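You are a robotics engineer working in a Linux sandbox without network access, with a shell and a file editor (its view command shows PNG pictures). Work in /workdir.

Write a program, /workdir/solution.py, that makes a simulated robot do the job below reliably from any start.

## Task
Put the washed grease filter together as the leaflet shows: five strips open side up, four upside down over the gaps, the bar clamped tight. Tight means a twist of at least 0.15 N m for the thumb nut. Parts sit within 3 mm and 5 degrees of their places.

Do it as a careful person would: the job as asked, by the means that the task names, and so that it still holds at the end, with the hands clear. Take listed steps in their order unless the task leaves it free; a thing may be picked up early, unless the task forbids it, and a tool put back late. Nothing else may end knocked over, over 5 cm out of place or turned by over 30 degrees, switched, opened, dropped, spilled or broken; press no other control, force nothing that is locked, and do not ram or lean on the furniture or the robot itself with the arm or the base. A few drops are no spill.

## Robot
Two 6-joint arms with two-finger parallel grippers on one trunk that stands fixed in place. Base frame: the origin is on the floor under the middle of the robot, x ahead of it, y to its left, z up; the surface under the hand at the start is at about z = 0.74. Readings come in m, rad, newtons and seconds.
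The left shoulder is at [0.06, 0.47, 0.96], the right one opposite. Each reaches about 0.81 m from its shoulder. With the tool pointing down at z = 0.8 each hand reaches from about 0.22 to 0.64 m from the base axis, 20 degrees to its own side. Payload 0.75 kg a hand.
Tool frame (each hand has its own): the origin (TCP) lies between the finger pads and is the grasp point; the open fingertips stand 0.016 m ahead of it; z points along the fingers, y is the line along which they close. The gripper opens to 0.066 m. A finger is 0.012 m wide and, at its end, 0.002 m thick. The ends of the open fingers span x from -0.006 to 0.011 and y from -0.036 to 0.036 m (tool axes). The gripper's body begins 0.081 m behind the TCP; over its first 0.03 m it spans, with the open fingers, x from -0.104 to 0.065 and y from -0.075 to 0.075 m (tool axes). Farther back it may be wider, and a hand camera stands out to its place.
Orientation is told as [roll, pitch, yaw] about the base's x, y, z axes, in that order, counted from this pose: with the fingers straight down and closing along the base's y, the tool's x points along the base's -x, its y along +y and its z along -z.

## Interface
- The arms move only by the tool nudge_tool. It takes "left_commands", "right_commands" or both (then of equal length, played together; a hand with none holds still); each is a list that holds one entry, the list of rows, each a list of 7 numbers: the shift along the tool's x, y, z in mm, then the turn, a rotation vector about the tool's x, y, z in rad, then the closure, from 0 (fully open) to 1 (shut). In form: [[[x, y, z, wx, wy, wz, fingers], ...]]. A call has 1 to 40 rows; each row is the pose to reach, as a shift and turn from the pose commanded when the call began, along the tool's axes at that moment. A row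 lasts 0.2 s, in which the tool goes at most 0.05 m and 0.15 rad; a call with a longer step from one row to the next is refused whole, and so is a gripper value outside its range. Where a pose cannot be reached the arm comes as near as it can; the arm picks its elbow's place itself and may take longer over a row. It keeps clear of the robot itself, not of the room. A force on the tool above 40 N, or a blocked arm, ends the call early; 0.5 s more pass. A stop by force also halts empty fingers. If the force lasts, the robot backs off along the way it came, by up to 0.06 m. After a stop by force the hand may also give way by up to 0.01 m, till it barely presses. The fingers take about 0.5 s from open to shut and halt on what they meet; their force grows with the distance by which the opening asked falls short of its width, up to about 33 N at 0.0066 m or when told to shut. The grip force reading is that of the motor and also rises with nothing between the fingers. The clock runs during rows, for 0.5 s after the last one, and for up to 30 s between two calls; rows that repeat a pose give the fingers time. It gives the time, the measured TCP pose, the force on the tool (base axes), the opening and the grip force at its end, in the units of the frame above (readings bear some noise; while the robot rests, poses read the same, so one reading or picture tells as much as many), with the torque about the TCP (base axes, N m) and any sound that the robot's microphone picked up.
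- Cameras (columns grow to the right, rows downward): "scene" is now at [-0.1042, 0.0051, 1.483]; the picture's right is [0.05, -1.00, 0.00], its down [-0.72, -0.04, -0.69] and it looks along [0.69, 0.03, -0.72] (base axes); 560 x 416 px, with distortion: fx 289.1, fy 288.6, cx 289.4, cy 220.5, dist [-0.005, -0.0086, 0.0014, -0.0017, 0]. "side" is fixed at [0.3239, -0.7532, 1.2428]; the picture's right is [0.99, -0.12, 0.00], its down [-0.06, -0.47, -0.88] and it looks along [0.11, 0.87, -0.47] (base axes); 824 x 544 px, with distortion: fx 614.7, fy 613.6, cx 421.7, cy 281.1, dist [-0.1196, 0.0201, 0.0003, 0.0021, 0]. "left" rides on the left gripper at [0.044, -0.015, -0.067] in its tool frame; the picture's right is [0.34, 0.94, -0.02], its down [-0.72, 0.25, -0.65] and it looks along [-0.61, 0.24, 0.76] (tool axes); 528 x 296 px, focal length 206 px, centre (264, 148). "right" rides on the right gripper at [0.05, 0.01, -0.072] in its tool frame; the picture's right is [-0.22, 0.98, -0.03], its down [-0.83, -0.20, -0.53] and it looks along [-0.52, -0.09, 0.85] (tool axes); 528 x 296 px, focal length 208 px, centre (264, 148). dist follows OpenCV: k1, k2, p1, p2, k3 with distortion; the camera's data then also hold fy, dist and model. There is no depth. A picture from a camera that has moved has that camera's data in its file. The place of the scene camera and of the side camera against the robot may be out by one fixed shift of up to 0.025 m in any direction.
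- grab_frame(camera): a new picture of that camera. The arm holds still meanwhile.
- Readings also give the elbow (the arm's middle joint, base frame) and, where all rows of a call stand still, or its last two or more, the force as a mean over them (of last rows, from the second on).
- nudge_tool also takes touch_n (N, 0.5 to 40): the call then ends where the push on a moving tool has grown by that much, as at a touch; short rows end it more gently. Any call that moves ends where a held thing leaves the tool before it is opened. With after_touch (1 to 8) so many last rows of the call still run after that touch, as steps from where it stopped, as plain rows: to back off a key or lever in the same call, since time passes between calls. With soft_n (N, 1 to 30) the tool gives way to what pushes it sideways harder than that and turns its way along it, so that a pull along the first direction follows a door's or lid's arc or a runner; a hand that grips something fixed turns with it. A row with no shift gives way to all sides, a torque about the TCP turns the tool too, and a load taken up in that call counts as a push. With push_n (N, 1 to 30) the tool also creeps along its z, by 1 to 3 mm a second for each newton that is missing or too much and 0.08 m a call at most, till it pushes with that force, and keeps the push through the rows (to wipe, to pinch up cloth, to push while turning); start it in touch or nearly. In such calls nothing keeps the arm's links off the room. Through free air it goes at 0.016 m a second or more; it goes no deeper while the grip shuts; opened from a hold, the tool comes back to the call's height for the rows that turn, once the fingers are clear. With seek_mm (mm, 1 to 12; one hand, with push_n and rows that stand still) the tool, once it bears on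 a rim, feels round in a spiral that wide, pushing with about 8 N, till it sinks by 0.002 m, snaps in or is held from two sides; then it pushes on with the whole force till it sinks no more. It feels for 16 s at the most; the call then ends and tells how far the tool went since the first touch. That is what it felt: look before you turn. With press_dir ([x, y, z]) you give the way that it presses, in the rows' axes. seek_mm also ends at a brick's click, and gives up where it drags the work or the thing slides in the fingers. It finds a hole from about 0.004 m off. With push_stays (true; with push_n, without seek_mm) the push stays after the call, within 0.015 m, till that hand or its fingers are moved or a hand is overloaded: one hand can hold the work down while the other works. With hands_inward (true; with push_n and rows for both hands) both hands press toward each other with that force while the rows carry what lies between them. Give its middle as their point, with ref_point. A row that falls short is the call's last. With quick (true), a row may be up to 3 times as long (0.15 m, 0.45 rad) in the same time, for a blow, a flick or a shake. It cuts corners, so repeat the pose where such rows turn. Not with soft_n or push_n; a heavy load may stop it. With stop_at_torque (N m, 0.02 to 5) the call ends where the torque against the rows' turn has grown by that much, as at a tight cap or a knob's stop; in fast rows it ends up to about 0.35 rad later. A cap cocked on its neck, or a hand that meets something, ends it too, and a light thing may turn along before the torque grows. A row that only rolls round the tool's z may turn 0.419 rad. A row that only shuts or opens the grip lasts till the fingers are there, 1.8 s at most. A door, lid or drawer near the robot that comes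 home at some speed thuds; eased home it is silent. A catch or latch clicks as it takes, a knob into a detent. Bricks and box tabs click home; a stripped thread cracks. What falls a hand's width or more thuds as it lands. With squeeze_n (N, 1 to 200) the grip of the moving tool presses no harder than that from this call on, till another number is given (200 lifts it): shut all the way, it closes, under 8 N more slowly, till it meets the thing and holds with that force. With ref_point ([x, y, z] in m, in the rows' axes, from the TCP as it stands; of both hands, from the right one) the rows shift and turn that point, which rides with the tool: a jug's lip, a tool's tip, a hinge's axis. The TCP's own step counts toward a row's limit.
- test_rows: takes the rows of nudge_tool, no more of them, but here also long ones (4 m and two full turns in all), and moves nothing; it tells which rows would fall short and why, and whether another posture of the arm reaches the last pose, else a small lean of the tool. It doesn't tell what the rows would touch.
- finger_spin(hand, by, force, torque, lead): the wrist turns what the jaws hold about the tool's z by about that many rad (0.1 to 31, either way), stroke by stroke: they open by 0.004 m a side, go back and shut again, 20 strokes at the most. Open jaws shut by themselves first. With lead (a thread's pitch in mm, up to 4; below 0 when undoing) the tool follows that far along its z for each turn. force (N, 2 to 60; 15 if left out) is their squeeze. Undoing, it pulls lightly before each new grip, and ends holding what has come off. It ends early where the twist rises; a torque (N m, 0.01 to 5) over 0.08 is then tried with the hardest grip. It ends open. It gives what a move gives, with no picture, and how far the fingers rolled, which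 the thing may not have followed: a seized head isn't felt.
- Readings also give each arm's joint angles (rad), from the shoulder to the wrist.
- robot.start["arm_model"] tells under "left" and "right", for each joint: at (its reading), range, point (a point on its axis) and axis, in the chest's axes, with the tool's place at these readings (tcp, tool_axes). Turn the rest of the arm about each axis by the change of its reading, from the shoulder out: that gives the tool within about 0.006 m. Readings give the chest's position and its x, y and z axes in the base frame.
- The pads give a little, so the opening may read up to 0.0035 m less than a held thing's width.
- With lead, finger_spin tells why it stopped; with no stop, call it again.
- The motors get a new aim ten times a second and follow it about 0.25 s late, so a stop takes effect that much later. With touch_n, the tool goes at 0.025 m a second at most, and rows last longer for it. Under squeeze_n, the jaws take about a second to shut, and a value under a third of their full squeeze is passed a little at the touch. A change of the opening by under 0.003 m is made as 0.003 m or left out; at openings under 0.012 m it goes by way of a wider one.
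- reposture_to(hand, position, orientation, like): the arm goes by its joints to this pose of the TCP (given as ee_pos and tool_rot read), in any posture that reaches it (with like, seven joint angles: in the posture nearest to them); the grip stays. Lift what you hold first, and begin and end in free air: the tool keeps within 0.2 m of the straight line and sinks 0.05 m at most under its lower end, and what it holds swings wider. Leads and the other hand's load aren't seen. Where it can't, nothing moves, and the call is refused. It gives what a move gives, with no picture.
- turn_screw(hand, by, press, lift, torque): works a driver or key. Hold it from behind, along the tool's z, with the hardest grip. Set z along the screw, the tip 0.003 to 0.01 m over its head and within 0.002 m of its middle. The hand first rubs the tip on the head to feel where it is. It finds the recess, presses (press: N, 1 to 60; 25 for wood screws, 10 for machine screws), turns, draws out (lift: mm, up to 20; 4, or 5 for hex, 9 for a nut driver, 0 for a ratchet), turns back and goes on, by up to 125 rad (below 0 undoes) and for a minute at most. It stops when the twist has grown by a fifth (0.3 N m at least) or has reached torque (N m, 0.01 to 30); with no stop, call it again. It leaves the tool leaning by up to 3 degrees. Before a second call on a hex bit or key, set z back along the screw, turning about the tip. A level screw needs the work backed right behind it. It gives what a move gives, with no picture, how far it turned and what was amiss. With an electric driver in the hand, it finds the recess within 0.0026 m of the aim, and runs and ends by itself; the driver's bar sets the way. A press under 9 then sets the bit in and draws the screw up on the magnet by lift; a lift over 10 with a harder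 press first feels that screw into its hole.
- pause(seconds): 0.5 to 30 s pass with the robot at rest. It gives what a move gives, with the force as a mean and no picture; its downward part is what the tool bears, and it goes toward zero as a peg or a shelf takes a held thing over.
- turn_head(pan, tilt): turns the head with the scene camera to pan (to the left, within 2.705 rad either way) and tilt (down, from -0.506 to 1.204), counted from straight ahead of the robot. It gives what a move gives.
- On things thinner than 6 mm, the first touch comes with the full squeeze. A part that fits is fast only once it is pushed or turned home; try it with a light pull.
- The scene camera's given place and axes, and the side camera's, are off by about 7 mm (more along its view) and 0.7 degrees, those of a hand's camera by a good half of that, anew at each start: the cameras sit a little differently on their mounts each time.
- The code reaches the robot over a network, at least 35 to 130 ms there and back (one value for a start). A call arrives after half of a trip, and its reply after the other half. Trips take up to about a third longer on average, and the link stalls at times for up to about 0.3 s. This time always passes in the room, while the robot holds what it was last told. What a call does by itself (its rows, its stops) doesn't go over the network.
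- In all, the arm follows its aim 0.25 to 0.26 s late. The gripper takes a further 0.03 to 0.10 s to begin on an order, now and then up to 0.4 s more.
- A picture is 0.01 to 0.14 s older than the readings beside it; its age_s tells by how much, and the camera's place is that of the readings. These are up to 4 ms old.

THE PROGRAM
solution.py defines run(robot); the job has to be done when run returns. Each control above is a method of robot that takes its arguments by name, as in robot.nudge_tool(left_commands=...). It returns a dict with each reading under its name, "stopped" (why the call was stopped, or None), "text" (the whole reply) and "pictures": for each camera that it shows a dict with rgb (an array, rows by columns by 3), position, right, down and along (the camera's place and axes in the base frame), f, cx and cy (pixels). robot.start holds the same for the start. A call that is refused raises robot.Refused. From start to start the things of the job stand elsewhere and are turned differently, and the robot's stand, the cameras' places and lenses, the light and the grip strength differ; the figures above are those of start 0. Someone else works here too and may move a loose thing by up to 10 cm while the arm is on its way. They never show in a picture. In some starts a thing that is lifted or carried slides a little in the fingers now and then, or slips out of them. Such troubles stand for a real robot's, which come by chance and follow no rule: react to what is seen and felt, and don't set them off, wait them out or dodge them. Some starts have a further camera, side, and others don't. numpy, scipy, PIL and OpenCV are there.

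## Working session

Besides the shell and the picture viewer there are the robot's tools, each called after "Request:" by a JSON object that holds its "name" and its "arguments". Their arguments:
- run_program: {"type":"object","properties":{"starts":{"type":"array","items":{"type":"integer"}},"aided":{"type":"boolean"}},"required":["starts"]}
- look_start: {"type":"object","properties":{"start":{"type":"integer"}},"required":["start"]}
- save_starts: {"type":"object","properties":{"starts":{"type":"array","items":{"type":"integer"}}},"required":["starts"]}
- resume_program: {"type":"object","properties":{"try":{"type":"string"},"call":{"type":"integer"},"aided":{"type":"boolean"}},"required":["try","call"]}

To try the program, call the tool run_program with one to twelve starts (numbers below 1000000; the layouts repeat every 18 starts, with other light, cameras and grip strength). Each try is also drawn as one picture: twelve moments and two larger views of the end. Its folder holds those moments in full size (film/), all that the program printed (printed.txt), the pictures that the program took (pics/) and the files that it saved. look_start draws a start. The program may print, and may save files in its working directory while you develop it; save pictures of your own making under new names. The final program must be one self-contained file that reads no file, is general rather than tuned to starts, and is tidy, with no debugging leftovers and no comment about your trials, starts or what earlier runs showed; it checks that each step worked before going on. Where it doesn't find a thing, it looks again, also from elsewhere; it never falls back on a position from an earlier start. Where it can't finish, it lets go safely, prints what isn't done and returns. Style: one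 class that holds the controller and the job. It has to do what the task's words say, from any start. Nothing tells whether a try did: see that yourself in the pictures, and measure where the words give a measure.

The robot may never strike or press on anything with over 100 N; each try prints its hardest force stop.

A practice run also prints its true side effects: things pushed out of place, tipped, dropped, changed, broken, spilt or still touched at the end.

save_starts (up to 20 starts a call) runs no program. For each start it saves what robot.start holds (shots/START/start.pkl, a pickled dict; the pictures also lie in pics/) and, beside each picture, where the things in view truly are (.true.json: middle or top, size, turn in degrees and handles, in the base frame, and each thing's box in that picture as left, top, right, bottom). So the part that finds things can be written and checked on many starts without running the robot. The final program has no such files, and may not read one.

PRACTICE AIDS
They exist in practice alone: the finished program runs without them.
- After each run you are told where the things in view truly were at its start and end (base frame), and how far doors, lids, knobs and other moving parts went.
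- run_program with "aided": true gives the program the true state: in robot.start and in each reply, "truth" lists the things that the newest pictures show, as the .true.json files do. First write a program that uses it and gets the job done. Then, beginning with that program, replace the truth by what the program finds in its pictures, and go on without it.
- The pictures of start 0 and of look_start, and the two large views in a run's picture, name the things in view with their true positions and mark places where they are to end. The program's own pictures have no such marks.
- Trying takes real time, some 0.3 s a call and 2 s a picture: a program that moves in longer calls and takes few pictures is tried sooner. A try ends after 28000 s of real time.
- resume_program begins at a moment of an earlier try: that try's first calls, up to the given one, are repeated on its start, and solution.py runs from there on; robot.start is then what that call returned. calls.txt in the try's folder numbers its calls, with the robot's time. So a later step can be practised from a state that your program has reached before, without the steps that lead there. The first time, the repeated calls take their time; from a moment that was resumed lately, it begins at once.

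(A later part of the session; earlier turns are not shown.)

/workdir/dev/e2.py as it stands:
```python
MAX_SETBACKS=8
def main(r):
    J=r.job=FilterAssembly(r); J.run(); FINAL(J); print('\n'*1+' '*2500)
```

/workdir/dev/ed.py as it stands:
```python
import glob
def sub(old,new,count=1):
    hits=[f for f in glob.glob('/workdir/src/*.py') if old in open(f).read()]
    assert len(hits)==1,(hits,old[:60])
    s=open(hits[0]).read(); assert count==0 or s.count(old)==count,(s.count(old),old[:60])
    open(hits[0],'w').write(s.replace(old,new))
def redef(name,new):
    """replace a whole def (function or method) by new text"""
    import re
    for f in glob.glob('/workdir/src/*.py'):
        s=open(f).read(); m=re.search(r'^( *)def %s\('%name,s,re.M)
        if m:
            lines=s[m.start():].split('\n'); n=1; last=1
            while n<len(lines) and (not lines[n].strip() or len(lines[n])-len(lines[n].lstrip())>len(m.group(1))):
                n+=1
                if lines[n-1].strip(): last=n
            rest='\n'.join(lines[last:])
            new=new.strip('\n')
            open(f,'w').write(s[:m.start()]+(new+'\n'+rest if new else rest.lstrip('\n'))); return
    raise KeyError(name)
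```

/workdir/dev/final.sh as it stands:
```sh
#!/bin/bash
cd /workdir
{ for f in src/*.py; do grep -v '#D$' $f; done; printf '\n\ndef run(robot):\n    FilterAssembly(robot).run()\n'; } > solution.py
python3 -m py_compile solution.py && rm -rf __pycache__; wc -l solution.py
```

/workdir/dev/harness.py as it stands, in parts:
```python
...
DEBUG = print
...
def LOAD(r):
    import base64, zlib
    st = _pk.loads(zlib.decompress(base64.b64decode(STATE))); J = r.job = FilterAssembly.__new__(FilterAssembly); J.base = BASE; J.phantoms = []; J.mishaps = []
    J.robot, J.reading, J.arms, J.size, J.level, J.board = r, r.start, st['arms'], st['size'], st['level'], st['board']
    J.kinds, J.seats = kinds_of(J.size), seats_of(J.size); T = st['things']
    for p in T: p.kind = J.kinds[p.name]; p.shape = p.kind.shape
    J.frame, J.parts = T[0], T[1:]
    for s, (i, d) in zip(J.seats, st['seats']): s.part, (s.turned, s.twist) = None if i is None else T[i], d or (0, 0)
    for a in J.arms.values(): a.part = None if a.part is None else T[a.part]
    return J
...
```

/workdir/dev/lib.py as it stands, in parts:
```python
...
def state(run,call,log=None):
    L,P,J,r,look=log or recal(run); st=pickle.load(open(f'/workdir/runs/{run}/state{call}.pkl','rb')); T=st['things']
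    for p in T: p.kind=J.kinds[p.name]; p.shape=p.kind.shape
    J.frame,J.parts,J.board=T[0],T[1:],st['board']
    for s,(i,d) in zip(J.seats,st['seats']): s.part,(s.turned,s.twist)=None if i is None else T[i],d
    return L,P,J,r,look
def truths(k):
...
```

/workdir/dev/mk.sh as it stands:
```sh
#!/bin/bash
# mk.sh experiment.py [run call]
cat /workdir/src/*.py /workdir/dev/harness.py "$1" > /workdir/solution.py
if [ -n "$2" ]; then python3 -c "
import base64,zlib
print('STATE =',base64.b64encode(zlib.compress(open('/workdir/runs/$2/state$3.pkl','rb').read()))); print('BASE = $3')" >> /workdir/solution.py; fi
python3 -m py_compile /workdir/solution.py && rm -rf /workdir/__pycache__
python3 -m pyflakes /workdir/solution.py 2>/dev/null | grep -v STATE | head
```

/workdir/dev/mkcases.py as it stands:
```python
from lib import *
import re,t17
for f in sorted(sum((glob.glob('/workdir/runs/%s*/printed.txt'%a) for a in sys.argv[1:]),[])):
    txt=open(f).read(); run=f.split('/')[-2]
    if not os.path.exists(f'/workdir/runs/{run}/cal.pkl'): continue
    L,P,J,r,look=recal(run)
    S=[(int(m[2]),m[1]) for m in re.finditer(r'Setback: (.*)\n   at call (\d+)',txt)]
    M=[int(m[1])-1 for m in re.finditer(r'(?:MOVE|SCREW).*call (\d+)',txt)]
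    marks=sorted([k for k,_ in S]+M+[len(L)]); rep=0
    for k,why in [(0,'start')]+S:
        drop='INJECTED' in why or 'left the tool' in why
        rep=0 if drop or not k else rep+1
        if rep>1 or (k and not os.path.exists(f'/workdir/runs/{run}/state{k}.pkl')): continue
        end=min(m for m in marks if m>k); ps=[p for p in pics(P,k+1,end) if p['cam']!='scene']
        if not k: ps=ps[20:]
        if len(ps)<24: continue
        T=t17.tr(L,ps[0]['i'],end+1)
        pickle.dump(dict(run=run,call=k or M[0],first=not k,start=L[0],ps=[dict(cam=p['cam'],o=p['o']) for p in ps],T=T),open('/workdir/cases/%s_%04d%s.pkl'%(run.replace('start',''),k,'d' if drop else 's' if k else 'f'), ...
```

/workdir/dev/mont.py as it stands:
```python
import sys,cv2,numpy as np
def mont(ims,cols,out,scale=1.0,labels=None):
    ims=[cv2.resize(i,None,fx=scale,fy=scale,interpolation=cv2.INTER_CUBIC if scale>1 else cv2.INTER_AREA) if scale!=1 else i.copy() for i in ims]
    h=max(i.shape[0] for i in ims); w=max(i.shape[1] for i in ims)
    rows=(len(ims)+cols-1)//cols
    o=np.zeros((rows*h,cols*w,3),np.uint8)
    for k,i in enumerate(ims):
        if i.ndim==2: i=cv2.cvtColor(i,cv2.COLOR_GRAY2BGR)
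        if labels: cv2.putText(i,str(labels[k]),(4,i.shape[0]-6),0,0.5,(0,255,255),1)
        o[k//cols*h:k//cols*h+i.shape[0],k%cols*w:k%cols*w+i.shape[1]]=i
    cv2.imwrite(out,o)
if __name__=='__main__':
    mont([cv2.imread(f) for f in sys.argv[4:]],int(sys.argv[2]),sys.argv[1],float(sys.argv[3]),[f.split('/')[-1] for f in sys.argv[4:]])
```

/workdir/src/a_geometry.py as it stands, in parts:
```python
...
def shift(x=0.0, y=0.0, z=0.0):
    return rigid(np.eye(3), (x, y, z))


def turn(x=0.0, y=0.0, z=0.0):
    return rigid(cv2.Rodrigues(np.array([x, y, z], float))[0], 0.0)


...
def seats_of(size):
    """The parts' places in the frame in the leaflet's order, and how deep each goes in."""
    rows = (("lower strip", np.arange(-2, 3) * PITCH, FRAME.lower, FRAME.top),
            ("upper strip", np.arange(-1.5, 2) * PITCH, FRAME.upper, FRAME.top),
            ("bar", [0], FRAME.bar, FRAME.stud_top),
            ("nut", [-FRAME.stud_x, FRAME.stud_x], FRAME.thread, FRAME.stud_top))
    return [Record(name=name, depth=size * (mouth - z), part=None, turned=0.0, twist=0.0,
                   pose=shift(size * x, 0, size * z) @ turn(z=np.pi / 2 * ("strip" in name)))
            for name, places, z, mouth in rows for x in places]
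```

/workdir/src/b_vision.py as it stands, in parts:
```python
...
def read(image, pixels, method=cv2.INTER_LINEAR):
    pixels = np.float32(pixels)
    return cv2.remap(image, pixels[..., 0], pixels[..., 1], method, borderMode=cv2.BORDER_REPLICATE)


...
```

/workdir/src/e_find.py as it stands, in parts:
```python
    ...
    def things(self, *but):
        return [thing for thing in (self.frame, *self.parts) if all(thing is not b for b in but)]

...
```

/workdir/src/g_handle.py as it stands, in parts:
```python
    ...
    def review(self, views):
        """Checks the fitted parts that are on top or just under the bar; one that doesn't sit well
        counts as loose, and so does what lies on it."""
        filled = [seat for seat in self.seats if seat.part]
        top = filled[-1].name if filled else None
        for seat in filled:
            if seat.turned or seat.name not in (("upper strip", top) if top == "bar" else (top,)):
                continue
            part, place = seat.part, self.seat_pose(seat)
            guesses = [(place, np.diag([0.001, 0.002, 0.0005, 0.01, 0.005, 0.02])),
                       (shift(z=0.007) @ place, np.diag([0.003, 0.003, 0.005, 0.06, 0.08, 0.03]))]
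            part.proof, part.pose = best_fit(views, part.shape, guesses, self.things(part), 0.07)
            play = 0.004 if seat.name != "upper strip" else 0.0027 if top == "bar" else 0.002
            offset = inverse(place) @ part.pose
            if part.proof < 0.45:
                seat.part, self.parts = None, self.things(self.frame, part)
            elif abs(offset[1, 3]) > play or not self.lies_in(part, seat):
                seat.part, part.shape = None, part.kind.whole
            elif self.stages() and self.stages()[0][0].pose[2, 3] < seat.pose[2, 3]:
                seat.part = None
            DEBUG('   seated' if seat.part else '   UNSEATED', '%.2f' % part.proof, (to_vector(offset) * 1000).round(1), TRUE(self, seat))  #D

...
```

```bash
cd /workdir && cat src/b_vision.py
```

```text
# ---------------------------------------------------------------- pictures

def view_of(picture):
    """A picture without distortion, with its camera."""
    focal = np.array([picture["f"], picture.get("fy", picture["f"])])
    centre = np.array([picture["cx"], picture["cy"]]) - 0.5
    rgb = np.ascontiguousarray(picture["rgb"])
    if picture.get("dist") is not None:
        matrix = np.array([[focal[0], 0, centre[0]], [0, focal[1], centre[1]], [0, 0, 1]])
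        rgb = cv2.undistort(rgb, matrix, np.array(picture["dist"], float))
    lab = cv2.cvtColor(rgb.astype(np.float32) / 255, cv2.COLOR_RGB2Lab)
    gain = np.clip(70 / max(np.percentile(lab[..., 0], 85), 1), 0.8, 2.0)
    axes = Rotation.from_matrix(np.c_[picture["right"], picture["down"], picture["along"]])
    return Record(lab=lab * np.float32(gain * np.array([1, 1.5, 1.5])), focal=focal, centre=centre,
                  pose=rigid(axes.as_matrix(), picture["position"]),
                  free=np.ones(lab.shape[:2], np.uint8), field=None)


def project(view, points):
    """Pixels of points given in the camera's axes."""
    return points[..., :2] / np.maximum(points[..., 2:], 1e-3) * view.focal + view.centre


def pixels_of(view, points):
    return project(view, apply(inverse(view.pose), points))


def read(image, pixels, method=cv2.INTER_LINEAR):
    pixels = np.float32(pixels)
    return cv2.remap(image, pixels[..., 0], pixels[..., 1], method, borderMode=cv2.BORDER_REPLICATE)


def in_sight(view, pixels):
    size = np.array(view.free.shape[::-1])
    inner = np.clip(np.rint(pixels), 3, size - 4).astype(int)
    return (np.abs(inner - pixels) <= 0.5).all(-1) & (view.free[inner[..., 1], inner[..., 0]] > 0)


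def blank_out(view, hulls):
    """Marks what lies behind these convex bodies as unseen."""
    for hull in hulls:
        points = apply(inverse(view.pose), hull)
        if points[:, 2].mean() > 0:
            outline = cv2.convexHull(np.int32(np.rint(project(view, points))))
            cv2.fillConvexPoly(view.free, outline, 0)
            cv2.polylines(view.free, [outline], True, 0, 8)


def without(view, hull):
    """A copy of a view with one more body blanked out."""
    view = Record(**{**vars(view), "free": view.free.copy(), "field": None})
    blank_out(view, [hull])
    return view


def doubled(normals):
    return np.c_[normals[:, 0] ** 2 - normals[:, 1] ** 2, 2 * normals.prod(1)]


def edge_field(view):
    """For each pixel the edge's strength, 0 to 1, as a vector at twice the angle of its normal."""
    if view.field is None:
        smooth = cv2.GaussianBlur(view.lab, (0, 0), 0.7)
        gx, gy = cv2.Sobel(smooth, -1, 1, 0) / 8, cv2.Sobel(smooth, -1, 0, 1) / 8
        field = np.dstack([(gx * gx - gy * gy).sum(2), 2 * (gx * gy).sum(2)])
        field = cv2.GaussianBlur(field, (0, 0), 0.7)
        view.field = field * (view.free / (norm(field) + 5.0))[..., None]
    return view.field


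def hidden(points, eye, shape):
    """Which points the shape hides from the eye, all in the shape's axes."""
    rays = eye - points
    rays = np.where(np.abs(rays) < 1e-9, 1e-9, rays)
    a = (shape.solids[:, 0] + 1.5e-4 - points[:, None]) / rays[:, None]
    b = (shape.solids[:, 1] - 1.5e-4 - points[:, None]) / rays[:, None]
    covered = (np.maximum(a, b).min(2).clip(max=1) > np.minimum(a, b).max(2).clip(min=0)).any(1)
    for x, radius, foot, top in shape.rods:
        a, b = (np.array([[foot + 1.5e-4], [top - 1.5e-4]]) - points[:, 2]) / rays[:, 2]
        enter, leave = np.minimum(a, b).clip(min=0), np.maximum(a, b).clip(max=1)
        start, way = points[:, :2] - (x, 0), rays[:, :2]
        nearest = np.clip(-(start * way).sum(1) / (way * way).sum(1), enter, leave)
        covered |= (leave > enter) & (norm(start + nearest[:, None] * way) < 0.97 * radius)
    return covered


def edge_samples(view, shape, pose, others=(), spacing=6):
    """Points on the edges that the view shows, in the shape's axes, their directions and edges."""
    to_camera = inverse(view.pose) @ pose
    eye, edges = inverse(to_camera)[:3, 3], [shape.edges]
    for x, radius, foot, top in shape.rods:
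        a, b = radius * unit(np.array([-eye[1], eye[0] - x]))
        edges.append([[(x + s * a, s * b, foot), (x + s * a, s * b, top)] for s in (-1, 1)])
    edges = np.concatenate(edges)
    ends = apply(to_camera, edges)
    depth = np.maximum(ends[..., 2], 0.05)
    length = norm(np.diff(ends[..., :2] / depth[..., None], axis=1)[:, 0]) * view.focal[0]
    counts = np.clip(np.ceil(length / spacing - 0.25), 0, 150).astype(int)
    index = np.repeat(np.arange(len(edges)), counts)
    t = (np.arange(len(index)) - (np.cumsum(counts) - counts)[index] + 0.5) / counts[index]
    t = t * depth[index, 0] / (t * depth[index, 0] + (1 - t) * depth[index, 1])
    directions = edges[index, 1] - edges[index, 0]
    points = edges[index, 0] + directions * t[:, None]
    seen = apply(to_camera, points)
    keep = (seen[:, 2] > 0.03) & in_sight(view, project(view, seen))
    keep[keep] = ~hidden(points[keep], eye, shape)
    for other in others:
        into = inverse(other.pose) @ pose
        keep[keep] = ~hidden(apply(into, points[keep]), apply(into, eye), other.shape)
    return points[keep], unit(directions[keep]), index[keep]


def edge_normals(view, pose, points, directions):
    pixels = pixels_of(view, apply(pose, points))
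    along = unit(pixels_of(view, apply(pose, points + 1e-4 * directions)) - pixels)
    return pixels, along[:, ::-1] * (-1, 1)


def edge_peaks(view, pixels, normals, reach, rising=False):
    """Where along each normal the colour changes fastest, and how far each such place counts."""
    steps = np.arange(-reach - 1.5, reach + 1.6, 0.5)
    line = pixels[:, None] + steps[:, None] * normals[:, None]
    along = (normals[:, ::-1] * (1, -1))[:, None]
    profile = np.mean([read(view.lab, line + k * along, cv2.INTER_CUBIC)
                       for k in (-1.5, 0, 1.5)], 0)
    slope = (profile[:, 4:] + profile[:, 3:-1] - profile[:, 1:-3] - profile[:, :-4]) / 3
    slope = slope[..., 0].clip(min=0) if rising else norm(slope)
    a, b, c = slope[:, :-2], slope[:, 1:-1], slope[:, 2:]
    peak = np.where((b > a) & (b >= c), b, 0)
    offsets = steps[3:-3] + (peak > 0) * 0.25 * (c - a) / np.maximum(2 * b - a - c, 1e-6)
    share = peak / (peak.max(1, keepdims=True) + 1e-6)
    return offsets, peak ** 2 / (peak ** 2 + 4) * np.sqrt(share)


def align(views, sampler, pose, expected, root, widths=(2.0, 1.3, 0.9, 0.7), rising=False):
    """Draws a model's edges onto those in the pictures, held back toward the expected pose."""
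    stiffness = np.linalg.inv(root @ root.T)
    for width in widths:
        batches = []
        for view in views:
            points, directions = sampler(view, pose)
            if len(points):
                pixels, normals = edge_normals(view, pose, points, directions)
                peaks = edge_peaks(view, pixels, normals, np.ceil(2.5 * width + 1), rising)
                batches.append((view, points, pixels, normals, *peaks))
        if not batches:
            return Record(pose=pose, score=0.0, count=0, information=np.zeros((6, 6)))
        for _ in range(4):
            information, pull, matched = np.zeros((6, 6)), np.zeros(6), []
            for view, points, pixels, normals, offsets, strengths in batches:
                to_camera = inverse(view.pose) @ pose
                seen = apply(to_camera, points)
                misses = offsets - ((project(view, seen) - pixels) * normals).sum(1)[:, None]
                votes = strengths * np.exp(-0.5 * (misses / width) ** 2)
                total = votes.sum(1)
                weights = total / (total + 0.25)
                slope = normals * view.focal / seen[:, 2:]
                slope = np.c_[slope, -(slope * seen[:, :2]).sum(1) / seen[:, 2]] @ to_camera[:3, :3]
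                jacobian = np.c_[slope, np.cross(points, slope)]
                weighted = jacobian.T * weights / (2 * width) ** 2
                information += weighted @ jacobian
                pull += weighted @ ((votes * misses).sum(1) / (total + 1e-9))
                matched.extend(weights)
            pull -= stiffness @ to_vector(inverse(expected) @ pose)
            pose = pose @ from_vector(np.linalg.solve(information + stiffness, pull))
    return Record(pose=pose, score=np.mean(matched), count=len(matched), information=information)


def refine(views, shape, pose, root, others=(), expected=None, **options):
    def sampler(view, at):
        return edge_samples(view, shape, at, others)[:2]
    return align(views, sampler, pose, pose if expected is None else expected, root, **options)


def edge_votes(view, pose, points, directions):
    """How clearly, 0 to 1, the picture has an edge at each of these points along its direction."""
    pixels, normals = edge_normals(view, pose, points, directions)
    offsets, strengths = edge_peaks(view, pixels, normals, 2)
    votes = (strengths * np.exp(-0.5 * offsets ** 2)).sum(1).clip(max=1)
    agreement = (unit(read(edge_field(view), pixels[None])[0]) * doubled(normals)).sum(1)
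    return np.sqrt(votes) * agreement.clip(min=0)


def support(views, shape, pose, others=()):
    """How well the pictures bear out a pose, 0 to 1. A short edge that is missing counts too."""
    totals, counts = np.zeros((2, len(shape.edges) + 2 * len(shape.rods)))
    for view in views:
        points, directions, index = edge_samples(view, shape, pose, others, 4)
        if len(points):
            np.add.at(totals, index, edge_votes(view, pose, points, directions))
            np.add.at(counts, index, 1)
    if counts.sum() < 12:
        return 0.0
    clearness = (totals + 0.5) / (counts + 1)
    proof = np.exp(np.average(np.log(clearness), weights=counts / (counts + 12)))
    return proof * min(0.4 + darkness(views, apply(pose, shape.dark)), 1)


def hollowness(views, shape, pose):
    """How clearly slanting views show the corners of a strip's floor, as only an open one can."""
    length, width, _ = shape.bounds[1]
    votes = [0.5]
    for view in best_views(views, shape, pose, 8):
        eye = apply(inverse(pose), view.pose[:3, 3])
        points = np.linspace((-0.8 * length, 0, 0.001), (0.8 * length, 0, 0.001), 20)
        points[:, 1] = -0.94 * width * np.sign(eye[1])
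        if 0.3 < abs(eye[1]) / eye[2] < 1.2:
            seen = in_sight(view, pixels_of(view, apply(pose, points)))
            votes.extend(edge_votes(view, pose, points, np.array([1, 0, 0]))[seen])
    return np.mean(votes)


def right_way_up(views, part):
    """A factor on a strip's proof for whether it looks as open or as closed as it should."""
    if part.kind.name == "lower strip":
        return min(0.35 + hollowness(views, part.shape, part.pose), 1)
    if part.kind.name == "upper strip":
        return min(1.25 - hollowness(views, part.shape, part.pose), 0.9)
    return 0.9 if part.kind.name == "tipped strip" else 1.0


def opacity(views, part, things):
    """A factor on a part's proof, under one where edges show that it would hide."""
    votes, into = [], inverse(part.pose)
    for view in views:
        own = pixels_of(view, apply(part.pose, edge_samples(view, part.shape, part.pose, (), 2)[0]))
        for thing in things:
            points, directions, _ = edge_samples(view, thing.shape, thing.pose, things, 4)
            behind = hidden(apply(into @ thing.pose, points), (into @ view.pose)[:3, 3], part.shape)
            pixels = pixels_of(view, apply(thing.pose, points[behind]))
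            behind[behind] = (norm(pixels[:, None] - own) > 2).all(1)
            if behind.any():
                votes.extend(edge_votes(view, thing.pose, points[behind], directions[behind]))
    return min(1.33 - sum(votes) / (len(votes) + 20), 1)


def best_views(views, shape, pose, count):
    """The views that show most of a shape, from near and from above."""
    def worth(view):
        way = view.pose[:3, 3] - pose[:3, 3]
        seen = in_sight(view, pixels_of(view, apply(pose, corners(shape.bounds))))
        return (seen.mean() - 0.3) * way[2] / norm(way) ** 2
    return [view for view in sorted(views, key=worth, reverse=True)[:count] if worth(view) > 0]


def search(views, shape, pose, root, others=(), draws=1500):
    """The best fit within a spread around pose: random trials, narrowed down, then aligned."""
    batches, random = [], np.random.default_rng(0)
    for view in views:
        points, directions, _ = edge_samples(view, shape, pose, others)
        keep = random.permutation(len(points))[:max(60, 300 // len(views))]
        if len(keep) > 5:
            _, normals = edge_normals(view, pose, points[keep], directions[keep])
            batches.append((view, np.float32(points[keep]), np.float32(doubled(normals))))
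    trials = random.normal(size=(draws, root.shape[1]))
    for blur, scatter in ((3.0, 0.4), (2.0, 0.2), (1.4, 0.1), (1.0, 0.05), (0.8, 0.0)):
        moves = trials @ root.T
        turns = Rotation.from_rotvec(moves[:, 3:]).as_matrix()
        score, count = np.zeros(len(moves)), 1
        for view, points, wanted in batches:
            to_camera = inverse(view.pose) @ pose
            seen = points @ np.float32(to_camera[:3, :3] @ turns).transpose(0, 2, 1)
            seen += np.float32(apply(to_camera, moves[:, :3]))[:, None]
            field = read(cv2.GaussianBlur(edge_field(view), (0, 0), blur), project(view, seen))
            agreement = field[..., 0] * wanted[:, 0] + field[..., 1] * wanted[:, 1]
            score += agreement.clip(min=0).sum(1)
            count += len(points)
        trials = trials[np.argsort(0.002 * (trials ** 2).sum(1) - score / count)[:30]]
        if scatter:
            trials = np.repeat(trials, 20, axis=0)
            trials = trials + scatter * random.normal(size=trials.shape)
    fits = [refine(views, shape, pose @ from_vector(root @ trial), root, others, pose)
            for trial in (trials[0], trials[15])]
    return max(fits, key=lambda fit: fit.score)


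def best_fit(views, shape, guesses, others, margin):
    """The proof and pose of the best of some searches; later ones must be better by a margin."""
    best = (-1.0, None)
    for guess, root in guesses:
        pose = search(views, shape, guess, root, others).pose
        proof = support(views, shape, pose, others)
        if proof > best[0] + margin:
            best = (proof, pose)
    return best


def fit_fingers(view, gap):
    """The tool's pose as a hand camera shows it, from the fingers' dark silhouette."""
    points, directions = finger_outline(gap)
    _, normals = edge_normals(view, np.eye(4), points, directions)
    place = np.zeros(3)
    for step, blur in ((0.003, 4.0), (0.0007, 1.5)):
        light = cv2.GaussianBlur(np.minimum(view.lab[..., 0], 40), (0, 0), blur)
        trials = place + step * np.array(list(itertools.product(range(-6, 7), repeat=3)))
        pixels = pixels_of(view, points + trials[:, None])
        contrast = read(light, pixels + blur * normals) - read(light, pixels - blur * normals)
        place = trials[contrast.mean(1).argmax()]
    root = adjoint(view.pose) @ spread(0.005, 0.006, 0.005, 0.005)
    return align([view], lambda *_: (points, directions), shift(*place), np.eye(4), root,
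                 (3.0, 2.0, 1.2, 0.7, 0.5), rising=True)


def darkness(views, points):
    """The share of the sightings of these points in which they look black."""
    shades = []
    for view in views if len(points) else ():
        pixels = pixels_of(view, points)
        shades.extend(read(view.lab, pixels[None])[0, in_sight(view, pixels), 0])
    return np.mean(np.array(shades) < 45) if shades else 1.0


def plan_view(views, area, height, cell=0.002):
    """The views' edges and colours laid onto a level plane, steep and near views counting most."""
    x, y = np.meshgrid(np.arange(*area[0], cell), np.arange(*area[1], cell))
    grid = np.float32(np.dstack([x, y, np.full_like(x, height)]))
    field, colour, total = np.zeros(x.shape, complex), np.zeros(grid.shape), np.zeros(x.shape)
    for view in views:
        pixels = pixels_of(view, grid)
        distance = norm(grid - view.pose[:3, 3])
        weight = in_sight(view, pixels) * (view.pose[2, 3] - height) ** 3 / distance ** 4
        edge = read(edge_field(view), pixels)
        normal = np.sqrt(edge[..., 0] + 1j * edge[..., 1])
        along_y, along_x = np.gradient(pixels[..., 0] - 1j * pixels[..., 1])
        normal = (normal * along_x).real + 1j * (normal * along_y).real
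        field += weight * norm(edge) * (normal / (np.abs(normal) + 1e-9)) ** 2
        colour += weight[..., None] * read(view.lab, pixels)
        total += weight
    colour = np.float32(colour / (total[..., None] + 1e-9))
    return Record(field=field / (total + 0.1), colour=colour, seen=total > 0.1,
                  corner=np.array([area[0][0], area[1][0]]), cell=cell)


def turned(plan, angle):
    """Lays a plan's x along a heading: a function for its images, and one from pixels to places."""
    rows, columns = plan.field.shape
    rotation = turn(z=angle)[:2, :2]
    size = np.int32(np.abs(rotation.T) @ (columns, rows))
    matrix = np.c_[rotation, np.array([columns, rows]) / 2 - rotation @ size / 2]

    def warp(image):
        return cv2.warpAffine(np.float32(image), matrix, tuple(size),
                              flags=cv2.INTER_LINEAR | cv2.WARP_INVERSE_MAP)
    return warp, lambda column, row: plan.corner + plan.cell * matrix @ (column, row, 1)


def line_evidence(plan, angle):
    """How much each cell of a plan looks like an edge along this heading."""
    strength = np.abs(plan.field)
    agreement = -(plan.field * np.exp(-2j * angle)).real / (strength + 1e-9)
    return strength * agreement.clip(min=0) ** 3


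def best_pair(evidence, unlike, spacing):
    """The strength and the rows of two edges about so far apart, with the sought hue between."""
    rows = np.arange(len(evidence))
    steps = evidence * (np.roll(unlike, 5, 0) - np.roll(unlike, -5, 0))
    steps = np.convolve(steps.sum(1), (1, 2, 1), "same")
    well_spaced = np.abs((rows - rows[:, None]) / spacing - 1) < 0.06
    strength = np.outer(steps.clip(min=0), -steps) * well_spaced
    return strength.max(), *np.unravel_index(strength.argmax(), strength.shape)


def summits(score, count):
    rows, columns = np.nonzero((score >= cv2.dilate(score, np.ones((7, 7)))) & (score > 0.05))
    best = np.argsort(-score[rows, columns])[:count]
    return zip(score[rows, columns][best], columns[best], rows[best])


def rectangles(plan, half_length, half_width, count, headings=(0, np.pi)):
    """The likeliest level poses, at height nought, of a rectangle's outline in a plan."""
    a, b, found = round(half_length / plan.cell), round(half_width / plan.cell), []
    for angle in np.arange(*headings, 0.004 / half_length):
        warp, place = turned(plan, angle)
        sides = cv2.blur(warp(line_evidence(plan, angle)), (2 * a + 1, 3))
        ends = cv2.blur(warp(line_evidence(plan, angle + np.pi / 2)), (5, 2 * b + 1))
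        score = (np.sqrt(np.abs(np.roll(sides, b, 0) * np.roll(sides, -b, 0)))
                 + max(0.25, b / a) * (np.roll(ends, a, 1) + np.roll(ends, -a, 1)))
        found += [(value, shift(*place(column, row)) @ turn(z=angle))
                  for value, column, row in summits(score, count)]
    chosen = []
    for _, pose in sorted(found, key=lambda entry: -entry[0]):
        offsets = [np.abs(inverse(other) @ pose) for other in chosen]
        if all(o[0, 3] > 0.03 or o[1, 3] > 0.008 or o[1, 0] > 0.2 for o in offsets):
            chosen.append(pose)
        if len(chosen) == count:
            break
    return chosen


def dark_spots(plan, radius, count):
    """The likeliest places of a black disc in a plan."""
    light = np.float32(np.where(plan.seen, plan.colour[..., 0], 30).clip(25, 55) / 30)
    radius /= plan.cell
    size = 2 * int(1.5 * radius) + 1
    around = cv2.morphologyEx(light, cv2.MORPH_CLOSE,
                              cv2.getStructuringElement(cv2.MORPH_ELLIPSE, (size, size)))
    score = cv2.GaussianBlur(around - light, (0, 0), 0.6 * radius)
    return [shift(*(plan.corner + plan.cell * np.array([column, row])))
            for _, column, row in summits(score, count)]
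```

```bash
cd /workdir/dev && export OMP_NUM_THREADS=1; python3 - <<'E'
from ed import *
sub('''            if part.proof < 0.45:
                seat.part, self.parts = None, self.things(self.frame, part)
            elif abs(offset''','''            if seat.name == "lower strip" and seat.checked is part and 0.2 < part.proof < 0.55:
                part.pose = place
            elif part.proof < 0.45:
                seat.part, self.parts = None, self.things(self.frame, part)
            elif abs(offset''')
sub('''                seat.part = None
            DEBUG('   seated\'''','''                seat.part = None
            seat.checked = seat.part
            DEBUG('   seated\'''')
sub('''    return [Record(name=name, depth=size * (mouth - z), part=None, turned=0.0, twist=0.0,
                   pose=shift(size * x, 0, size * z) @ turn(z=np.pi / 2 * ("strip" in name)))''',
'''    return [Record(pose=shift(size * x, 0, size * z) @ turn(z=np.pi / 2 * ("strip" in name)),
                   name=name, depth=size * (mouth - z), part=None, checked=None, turned=0, twist=0)''')
s=open('harness.py').read()
s=s.replace("    for a in J.arms.values(): a.part = None if","    for s in J.seats: s.checked = s.part\n    for a in J.arms.values(): a.part = None if"); open('harness.py','w').write(s)
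s=open('lib.py').read()
s=s.replace("None if i is None else T[i],d\n","None if i is None else T[i],d; s.checked=s.part\n"); open('lib.py','w').write(s)
E
python3 mkcases.py 032_start47; ls ../cases | grep 032; python3 t23.py $(ls ../cases | grep 032 | grep -v 0000f| head -1 | sed 's/.pkl//'); N=32 python3 t23.py $(ls ../cases | grep 032 | grep -v 0000f| head -1| sed 's/.pkl//')
```

```text
023_34_0328s.pkl
027_2_0323d.pkl
027_5_0320d.pkl
027_8_0329d.pkl
032_47_0000f.pkl
032_47_0351s.pkl
023_34_0328s 51s 
023_34_0328s 44s 
```

```bash
cd /workdir/dev && export OMP_NUM_THREADS=1; sed -n 165,200p ../runs/032_start47/printed.txt | cut -c1-140; sed -i 's/if rep>1 or/if rep>int(os.environ.get("REP",1)) or/' mkcases.py; REP=3 python3 mkcases.py 032_start47; ls ../cases | grep ^032
```

```text
   seated 0.78 [ 0.4 -1.2 -0.2  2.  -0.8 -5.1] TRUE [ 0.3  1.8 12. ]
   UNSEATED 0.43 [ 0.2  0.4 -0.  -0.1 -0.1 13.5] TRUE [-0.2 -0.6 12. ]
   seated 0.77 [ 0.6 -0.5 -0.1  2.6 -0.  -5. ] TRUE [-0.1  1.  12. ]
   seated 0.77 [ 0.3 -0.5 -0.2 -1.5 -0.7 -2.3] TRUE [ 0.2  0.6 12. ]
   seated 0.77 [ 0.5 -0.1 -0.  -4.  -1.2 -0.5] TRUE [ 0.5  0.3 12. ]
stock
   u 0.93 err [ 1.4  1.4 -1.4] tilt 0/180
   b 0.88 err [ 0.7 -0.2 -0.7] tilt 0/0
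   n 0.88 err [-1.9 -0.8 -0.8] tilt 0/0
   u 0.87 err [ 2.4  0.9 -1.6] tilt 0/180
   n 0.87 err [ 0.8 -0.1 -1.4] tilt 0/0
   u 0.86 err [ 1.1  0.7 -1. ] tilt 0/180
   l 0.64 err [ -3.7 -12.5  -3.9] tilt 0/0
   t 0.69 err [-1.5  9.6  7.1] tilt 9/0
restock
   u 0.93 err [ 1.4  1.4 -1.4] tilt 0/180
   u 0.89 err [ 1.3  0.8 -1.4] tilt 0/180
   b 0.88 err [ 0.7 -0.2 -0.7] tilt 0/0
   n 0.88 err [-1.9 -0.8 -0.8] tilt 0/0
   u 0.87 err [ 2.4  0.9 -1.6] tilt 0/180
   n 0.87 err [ 0.8 -0.1 -1.4] tilt 0/0
   l 0.67 err [ 0.5 19.2 -3.9] tilt 0/0
   u 0.61 err [-0.5 17.8 13.9] tilt 7/0
MOVE upper strip left cost 1.6 lean 0.00 [0. 0. 5.] [0.53 0.25] call 498
   found err [ 2.6 18.7 14.8] tilt 7/0 0.65 0.55 moved 3.3
   settle 3 [-0.8  0.1 -0.5]
   down [ 2.5 -1.5  8.2]
Setback: the fingers didn't get down round the upper strip
   at call 507
   refind [0.55 0.58 0.3  0.31 0.23 0.29 0.29]
   seated 0.79 [ 0.6 -1.  -0.2  1.4 -0.8 -4. ] TRUE [ 0.3  1.9 12. ]
   seated 0.83 [ 0.8 -0.4 -0.   3.3  0.5 -2.9] TRUE [-0.1  1.  12. ]
   seated 0.77 [ 0.7 -0.4 -0.1 -1.4  0.5 -2.6] TRUE [ 0.2  0.6 12. ]
   seated 0.80 [ 0.4  0.1 -0.1 -3.  -0.9  1.3] TRUE [ 0.5  0.2 12. ]
stock
   u 0.92 err [ 1.5  1.3 -1.6] tilt 0/180
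032_47_0000f.pkl
032_47_0351s.pkl
032_47_0425s.pkl
032_47_0507s.pkl
```

```bash
cd /workdir/dev && export OMP_NUM_THREADS=1; (python3 t23.py 032_47_0425s & N=32 python3 t23.py 032_47_0425s; wait)
```

```text
032_47_0425s 121s BAD u 0.62 e[2, 3, 3] 161/90; MISS rip 90
  true baffle strip 90 in frame [-54.  -0.  21.]
     t 0.66 raw 0.77 way 0.90 op 1.00 e[0. 0. 0.] 91 rest 1 over 0
     t 0.61 raw 0.70 way 0.90 op 1.00 e[-0.  0.  0.] 89 rest 1 over 0
     t 0.63 raw 0.70 way 0.90 op 1.00 e[ 0. -0. -0.] 92 rest 1 over 0
     l 0.67 raw 0.71 way 1.00 op 0.94 e[  2.  26. -13.] 0 rest 1 over 1
     t 0.66 raw 0.77 way 0.90 op 1.00 e[0. 0. 0.] 91 rest 1 over 0
     t 0.66 raw 0.77 way 0.90 op 1.00 e[-3. -8.  3.] 56 rest 1 over 0
032_47_0425s 123s BAD l 0.60 e[1, 1, 15] 1/180; MISS rip 90
  true baffle strip 90 in frame [-54.  -0.  21.]
     t 0.43 raw 0.70 way 0.90 op 0.75 e[-0. -3. -6.] 90 rest 1 over 1
     t 0.42 raw 0.70 way 0.90 op 0.75 e[ 0. -3. -6.] 90 rest 1 over 1
     t 0.43 raw 0.67 way 0.90 op 0.73 e[-1. -3. -6.] 90 rest 1 over 1
     l 0.69 raw 0.89 way 0.89 op 1.00 e[ -1.   4. -25.] 0 rest 0 over 1
     l 0.63 raw 0.70 way 1.00 op 1.00 e[  2.  26. -13.] 0 rest 1 over 1
     l 0.58 raw 0.64 way 1.00 op 0.88 e[-6. -6. -9.] 14 rest 0 over 1
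```

```bash
cd /workdir && cp -r src /tmp/src_bak7 && bash dev/final.sh && python3 dev/lint.py; awk 'length>100 {print FILENAME": "FNR": "$0}' solution.py; bash dev/mk.sh dev/e2.py
```

```text
2181 solution.py
unused def __init__
nearest_hand unused {'self'}
spot_frame unused {'self'}
bulk unused {'self'}
kw borderMode
kw flags
kw ftol
kw max_nfev
kw push_n
kw seek_mm
kw keepdims
kw indexing
kw reverse
solution.py: 359:     return np.stack(np.meshgrid(*map(np.linspace, *solid, counts), indexing="ij"), -1).reshape(-1, 3)
solution.py: 405:     """Whether two strips cut through each other, even with one of them moved up or aside a little."""
solution.py: 1435:         Strips that lie on different sides can reach into each other, but their walls can't cross."""
solution.py: 1655:         """A move that takes a strip from the other hand with one of some grasps and lays it down."""
```

Request:
{"name": "run_program", "arguments": {"starts": [48,49,50,51,52,53,54,55,56,57,58,59], "aided": true}}

```text
start 48: the program ran to its end; ended at 1913 s after 1335 calls; force stops 0; side effects: none; picture: runs/038_start48/film.png
truly, at the start (base frame, m): filter frame middle [0.477, 0.007, 0.777], turned -92.0 degrees; baffle strip middle [0.449, 0.187, 0.762], turned 93.0 degrees; baffle strip middle [0.447, 0.239, 0.762], turned -86.0 degrees; baffle strip middle [0.444, 0.291, 0.762], turned 93.0 degrees; baffle strip middle [0.432, 0.347, 0.762], turned 88.0 degrees; baffle strip middle [0.379, 0.41, 0.762], turned 99.0 degrees; baffle strip middle [0.475, -0.173, 0.762], turned -86.0 degrees; baffle strip middle [0.469, -0.222, 0.762], turned -87.0 degrees; baffle strip middle [0.448, -0.276, 0.762], turned -92.0 degrees; baffle strip middle [0.458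, -0.324, 0.762], turned -92.0 degrees; clamp bar middle [0.331, 0.008, 0.767], turned 93.0 degrees; thumb nut middle [0.284, 0.237, 0.762], turned -58.0 degrees; thumb nut middle [0.34, -0.274, 0.762], turned 147.0 degrees; filter parts board middle [0.429, 0.013, 0.748], turned -87.0 degrees
truly, at the end (base frame, m): filter frame middle [0.379, -0.064, 0.777], turned -92.0 degrees; baffle strip middle [0.381, -0.014, 0.765], turned 88.0 degrees; baffle strip middle [0.378, -0.064, 0.765], turned -92.0 degrees; baffle strip middle [0.383, 0.035, 0.765], turned 88.0 degrees; baffle strip middle [0.376, -0.113, 0.765], turned 88.0 degrees; baffle strip middle [0.375, -0.163, 0.765], turned 88.0 degrees; baffle strip middle [0.375, -0.138, 0.774], turned -92.0 degrees; baffle strip middle [0.378, -0.089, 0.774], turned -92.0 degrees; baffle strip middle [0.38, -0.039, 0.774], turned -93.0 degrees; baffle strip middle [0.382, 0.011, 0.774], turned -92.0 degrees; clamp bar middle [0.378, -0.064, 0.796], turned 88.0 degrees; thumb nut middle [0.384, 0.066, 0.796], turned 118.0 degrees; thumb nut middle [0.373, -0.194, 0.796], turned -41.0 degrees
                                                                                                                                                                                                                                                                                                                                                                                                                                                                                                                                                                                                                                                                                                                                                                                                                                                                                                                                                                                                                                                                                                                                                                                                                                                                               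                                                                                                                                                                                                                                                                                                                                                                                                                                                                                                                                                                                                                                                                                                                                                                                                                                                                                                                                                                                                                                                                                                                                                                                                                                                                    
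calls 1336 rss 350 real 2856 cpu 147 robot 1912

start 49: the program ran to its end; ended at 1948 s after 1264 calls; force stops 0; side effects: none; picture: runs/038_start49/film.png
truly, at the start (base frame, m): filter frame middle [0.515, -0.015, 0.78], turned -104.0 degrees; baffle strip middle [0.541, 0.157, 0.765], turned 76.0 degrees; baffle strip middle [0.547, 0.221, 0.765], turned 88.0 degrees; baffle strip middle [0.661, 0.269, 0.765], turned -123.0 degrees; baffle strip middle [0.45, 0.329, 0.765], turned 163.0 degrees; baffle strip middle [0.515, 0.352, 0.765], turned 156.0 degrees; baffle strip middle [0.459, -0.185, 0.765], turned 76.0 degrees; baffle strip middle [0.437, -0.246, 0.765], turned -97.0 degrees; baffle strip middle [0.438, -0.304, 0.765], turned 76.0 degrees; baffle strip middle [0.43, -0.363, 0.765], turned 79.0 degrees; clamp bar middle [0.384, 0.002, 0.77], turned 84.0 degrees; thumb nut middle [0.434, 0.198, 0.765], turned -178.0 degrees; thumb nut middle [0.34, -0.172, 0.765], turned -76.0 degrees; filter parts board middle [0.472, -0.005, 0.751], turned -104.0 degrees
truly, at the end (base frame, m): filter frame middle [0.482, -0.022, 0.78], turned -106.0 degrees; baffle strip middle [0.509, 0.069, 0.768], turned 74.0 degrees; baffle strip middle [0.496, 0.023, 0.768], turned 74.0 degrees; baffle strip middle [0.482, -0.022, 0.768], turned -106.0 degrees; baffle strip middle [0.469, -0.069, 0.768], turned 74.0 degrees; baffle strip middle [0.456, -0.115, 0.768], turned 74.0 degrees; baffle strip middle [0.475, -0.045, 0.776], turned 74.0 degrees; baffle strip middle [0.502, 0.046, 0.776], turned -106.0 degrees; baffle strip middle [0.462, -0.093, 0.776], turned 74.0 degrees; baffle strip middle [0.489, 0.0, 0.776], turned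 74.0 degrees; clamp bar middle [0.481, -0.022, 0.798], turned 74.0 degrees; thumb nut middle [0.517, 0.099, 0.798], turned 93.0 degrees; thumb nut middle [0.446, -0.144, 0.798], turned -175.0 degrees
                                                                                                                                                                                                                                                                                                                                                                                                                                                                                                                                                                                                                                                                                                                                                                                                                                                                                                                                                                                                                                                                                                                                                                                                                                                                                                                                                                                                                                                                                                                                                                                                                                                                                                                                                                                                                                                                                                                                                                                                                                                                                                                                                                                                                                                                                       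                                                                                                                                                                                                                                                            
calls 1265 rss 438 real 3311 cpu 277 robot 1948

start 50: the program ran to its end; ended at 1937 s after 1222 calls; force stops 0; side effects: none; picture: runs/038_start50/film.png
truly, at the start (base frame, m): filter frame middle [0.453, 0.068, 0.77], turned -91.0 degrees; baffle strip middle [0.44, 0.241, 0.754], turned 89.0 degrees; baffle strip middle [0.44, 0.293, 0.754], turned 89.0 degrees; baffle strip middle [0.441, 0.344, 0.754], turned 89.0 degrees; baffle strip middle [0.441, 0.401, 0.754], turned 98.0 degrees; baffle strip middle [0.475, 0.458, 0.754], turned -104.0 degrees; baffle strip middle [0.444, -0.105, 0.754], turned -97.0 degrees; baffle strip middle [0.43, -0.171, 0.754], turned -94.0 degrees; baffle strip middle [0.441, -0.228, 0.754], turned -88.0 degrees; baffle strip middle [0.429, -0.288, 0.754], turned -90.0 degrees; clamp bar middle [0.283, 0.11, 0.76], turned 86.0 degrees; thumb nut middle [0.293, 0.317, 0.754], turned 3.0 degrees; thumb nut middle [0.422, -0.357, 0.743], turned 46.0 degrees; filter parts board middle [0.408, 0.069, 0.74], turned -91.0 degrees
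truly, at the end (base frame, m): filter frame middle [0.417, -0.041, 0.77], turned -91.0 degrees; baffle strip middle [0.419, 0.058, 0.758], turned -91.0 degrees; baffle strip middle [0.419, 0.008, 0.758], turned 89.0 degrees; baffle strip middle [0.418, -0.041, 0.758], turned 89.0 degrees; baffle strip middle [0.417, -0.091, 0.758], turned 89.0 degrees; baffle strip middle [0.416, -0.14, 0.758], turned -91.0 degrees; baffle strip middle [0.417, -0.016, 0.766], turned 89.0 degrees; baffle strip middle [0.416, -0.116, 0.766], turned -90.0 degrees; baffle strip middle [0.417, -0.067, 0.766], turned -90.0 degrees; baffle strip middle [0.417, 0.033, 0.766], turned -91.0 degrees; clamp bar middle [0.416, -0.042, 0.788], turned 89.0 degrees; thumb nut middle [0.419, 0.089, 0.788], turned -119.0 degrees; thumb nut middle [0.415, -0.171, 0.788], turned -36.0 degrees
                                                                                                                                                                                                                                                                                                                                                                                                                                                                                                                                                                                                                                                                                                                                                                                                                                                                                                                                                                                                                                                                                                                                                                                                                                                                                                                                                                                                                                                                                                                                                                                       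                                                                                                                                                                                                                                                                                                                                                                                                                                                                                                                                                                                                                                                                                                                                                                                                                                                                                                                                                            
calls 1223 rss 369 real 3268 cpu 436 robot 1937

start 51: the program ran to its end; ended at 1615 s after 1094 calls; force stops 0; side effects: none; picture: runs/038_start51/film.png
truly, at the start (base frame, m): filter frame middle [0.462, 0.102, 0.785], turned -92.0 degrees; baffle strip middle [0.467, 0.277, 0.769], turned 88.0 degrees; baffle strip middle [0.453, 0.33, 0.769], turned 88.0 degrees; baffle strip middle [0.454, 0.399, 0.769], turned 100.0 degrees; baffle strip middle [0.303, 0.428, 0.769], turned 8.0 degrees; baffle strip middle [0.522, 0.55, 0.765], turned -163.0 degrees; baffle strip middle [0.442, -0.078, 0.769], turned 88.0 degrees; baffle strip middle [0.454, -0.137, 0.769], turned 87.0 degrees; baffle strip middle [0.447, -0.186, 0.769], turned 84.0 degrees; baffle strip middle [0.434, -0.274, 0.769], turned 91.0 degrees; clamp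 bar middle [0.289, 0.032, 0.774], turned 86.0 degrees; thumb nut middle [0.451, 0.459, 0.769], turned -142.0 degrees; thumb nut middle [0.303, -0.197, 0.769], turned -51.0 degrees; filter parts board middle [0.417, 0.103, 0.754], turned -92.0 degrees; leaflet middle [0.729, 0.048, 0.881], turned -91.0 degrees
truly, at the end (base frame, m): filter frame middle [0.443, -0.066, 0.785], turned -94.0 degrees; baffle strip middle [0.44, -0.116, 0.772], turned 86.0 degrees; baffle strip middle [0.446, -0.015, 0.772], turned 86.0 degrees; baffle strip middle [0.444, -0.066, 0.772], turned 86.0 degrees; baffle strip middle [0.449, 0.035, 0.772], turned -94.0 degrees; baffle strip middle [0.437, -0.167, 0.772], turned 86.0 degrees; baffle strip middle [0.449, 0.011, 0.781], turned -94.0 degrees; baffle strip middle [0.437, -0.142, 0.781], turned 86.0 degrees; baffle strip middle [0.442, -0.091, 0.781], turned 87.0 degrees; baffle strip middle [0.444, -0.04, 0.781], turned 86.0 degrees; clamp bar middle [0.443, -0.065, 0.804], turned 86.0 degrees; thumb nut middle [0.452, 0.068, 0.804], turned 70.0 degrees; thumb nut middle [0.433, -0.199, 0.804], turned -147.0 degrees
                                                                                                                                                                                                                                                                                                                                                                                                                                                                                                                                                                                                                                                                                                                                                                                                                                                                                                                                                                                                                                                                                                                                                                                                                                                                  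                                                                                                                                                                                                                                                                                                                                                                                                                                                                                                                                                                                                                                                                                                                                                                                                                                                                                                                                                                                                                                                                                                                                                                                                                                                                                 
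calls 1095 rss 320 real 2977 cpu 242 robot 1615

start 52: the program ran to its end; ended at 1713 s after 1160 calls; force stops 0; side effects: none; picture: runs/038_start52/film.png
truly, at the start (base frame, m): filter frame middle [0.495, 0.033, 0.777], turned -82.0 degrees; baffle strip middle [0.458, 0.2, 0.763], turned 104.0 degrees; baffle strip middle [0.451, 0.251, 0.763], turned 98.0 degrees; baffle strip middle [0.418, 0.317, 0.763], turned 106.0 degrees; baffle strip middle [0.303, 0.346, 0.763], turned -78.0 degrees; baffle strip middle [0.472, 0.458, 0.757], turned 106.0 degrees; baffle strip middle [0.516, -0.132, 0.763], turned -94.0 degrees; baffle strip middle [0.513, -0.193, 0.763], turned -85.0 degrees; baffle strip middle [0.522, -0.247, 0.763], turned -81.0 degrees; baffle strip middle [0.528, -0.321, 0.763], turned -77.0 degrees; clamp bar middle [0.349, 0.024, 0.768], turned 99.0 degrees; thumb nut middle [0.359, 0.444, 0.752], turned 68.0 degrees; thumb nut middle [0.358, -0.302, 0.763], turned -89.0 degrees; filter parts board middle [0.453, 0.027, 0.749], turned -82.0 degrees
truly, at the end (base frame, m): filter frame middle [0.482, -0.052, 0.777], turned -81.0 degrees; baffle strip middle [0.475, -0.007, 0.766], turned 99.0 degrees; baffle strip middle [0.483, -0.052, 0.766], turned 99.0 degrees; baffle strip middle [0.466, 0.039, 0.766], turned 99.0 degrees; baffle strip middle [0.49, -0.097, 0.766], turned -81.0 degrees; baffle strip middle [0.498, -0.143, 0.766], turned -81.0 degrees; baffle strip middle [0.479, -0.029, 0.774], turned -80.0 degrees; baffle strip middle [0.494, -0.12, 0.774], turned -81.0 degrees; baffle strip middle [0.486, -0.074, 0.774], turned -80.0 degrees; baffle strip middle [0.471, 0.016, 0.774], turned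 100.0 degrees; clamp bar middle [0.483, -0.051, 0.795], turned 99.0 degrees; thumb nut middle [0.462, 0.068, 0.795], turned 121.0 degrees; thumb nut middle [0.502, -0.172, 0.795], turned 15.0 degrees
                                                                                                                                                                                                                                                                                                                                                                                                                                                                                                                                                                                                                                                                                                                                                                                                                                                                                                                                                                                                                                                                                                                                                                                                                                                                                                                                                                                                                                                                                                                                                                                                                                                                                                                                                                                                                                                                                                                                                                                                                                                                                                                                                                                                                                                                                       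                                                                                                                                                                                                                                                            
calls 1161 rss 378 real 3017 cpu 259 robot 1713

start 53: the program ran to its end; ended at 1717 s after 1124 calls; force stops 0; side effects: none; picture: runs/038_start53/film.png
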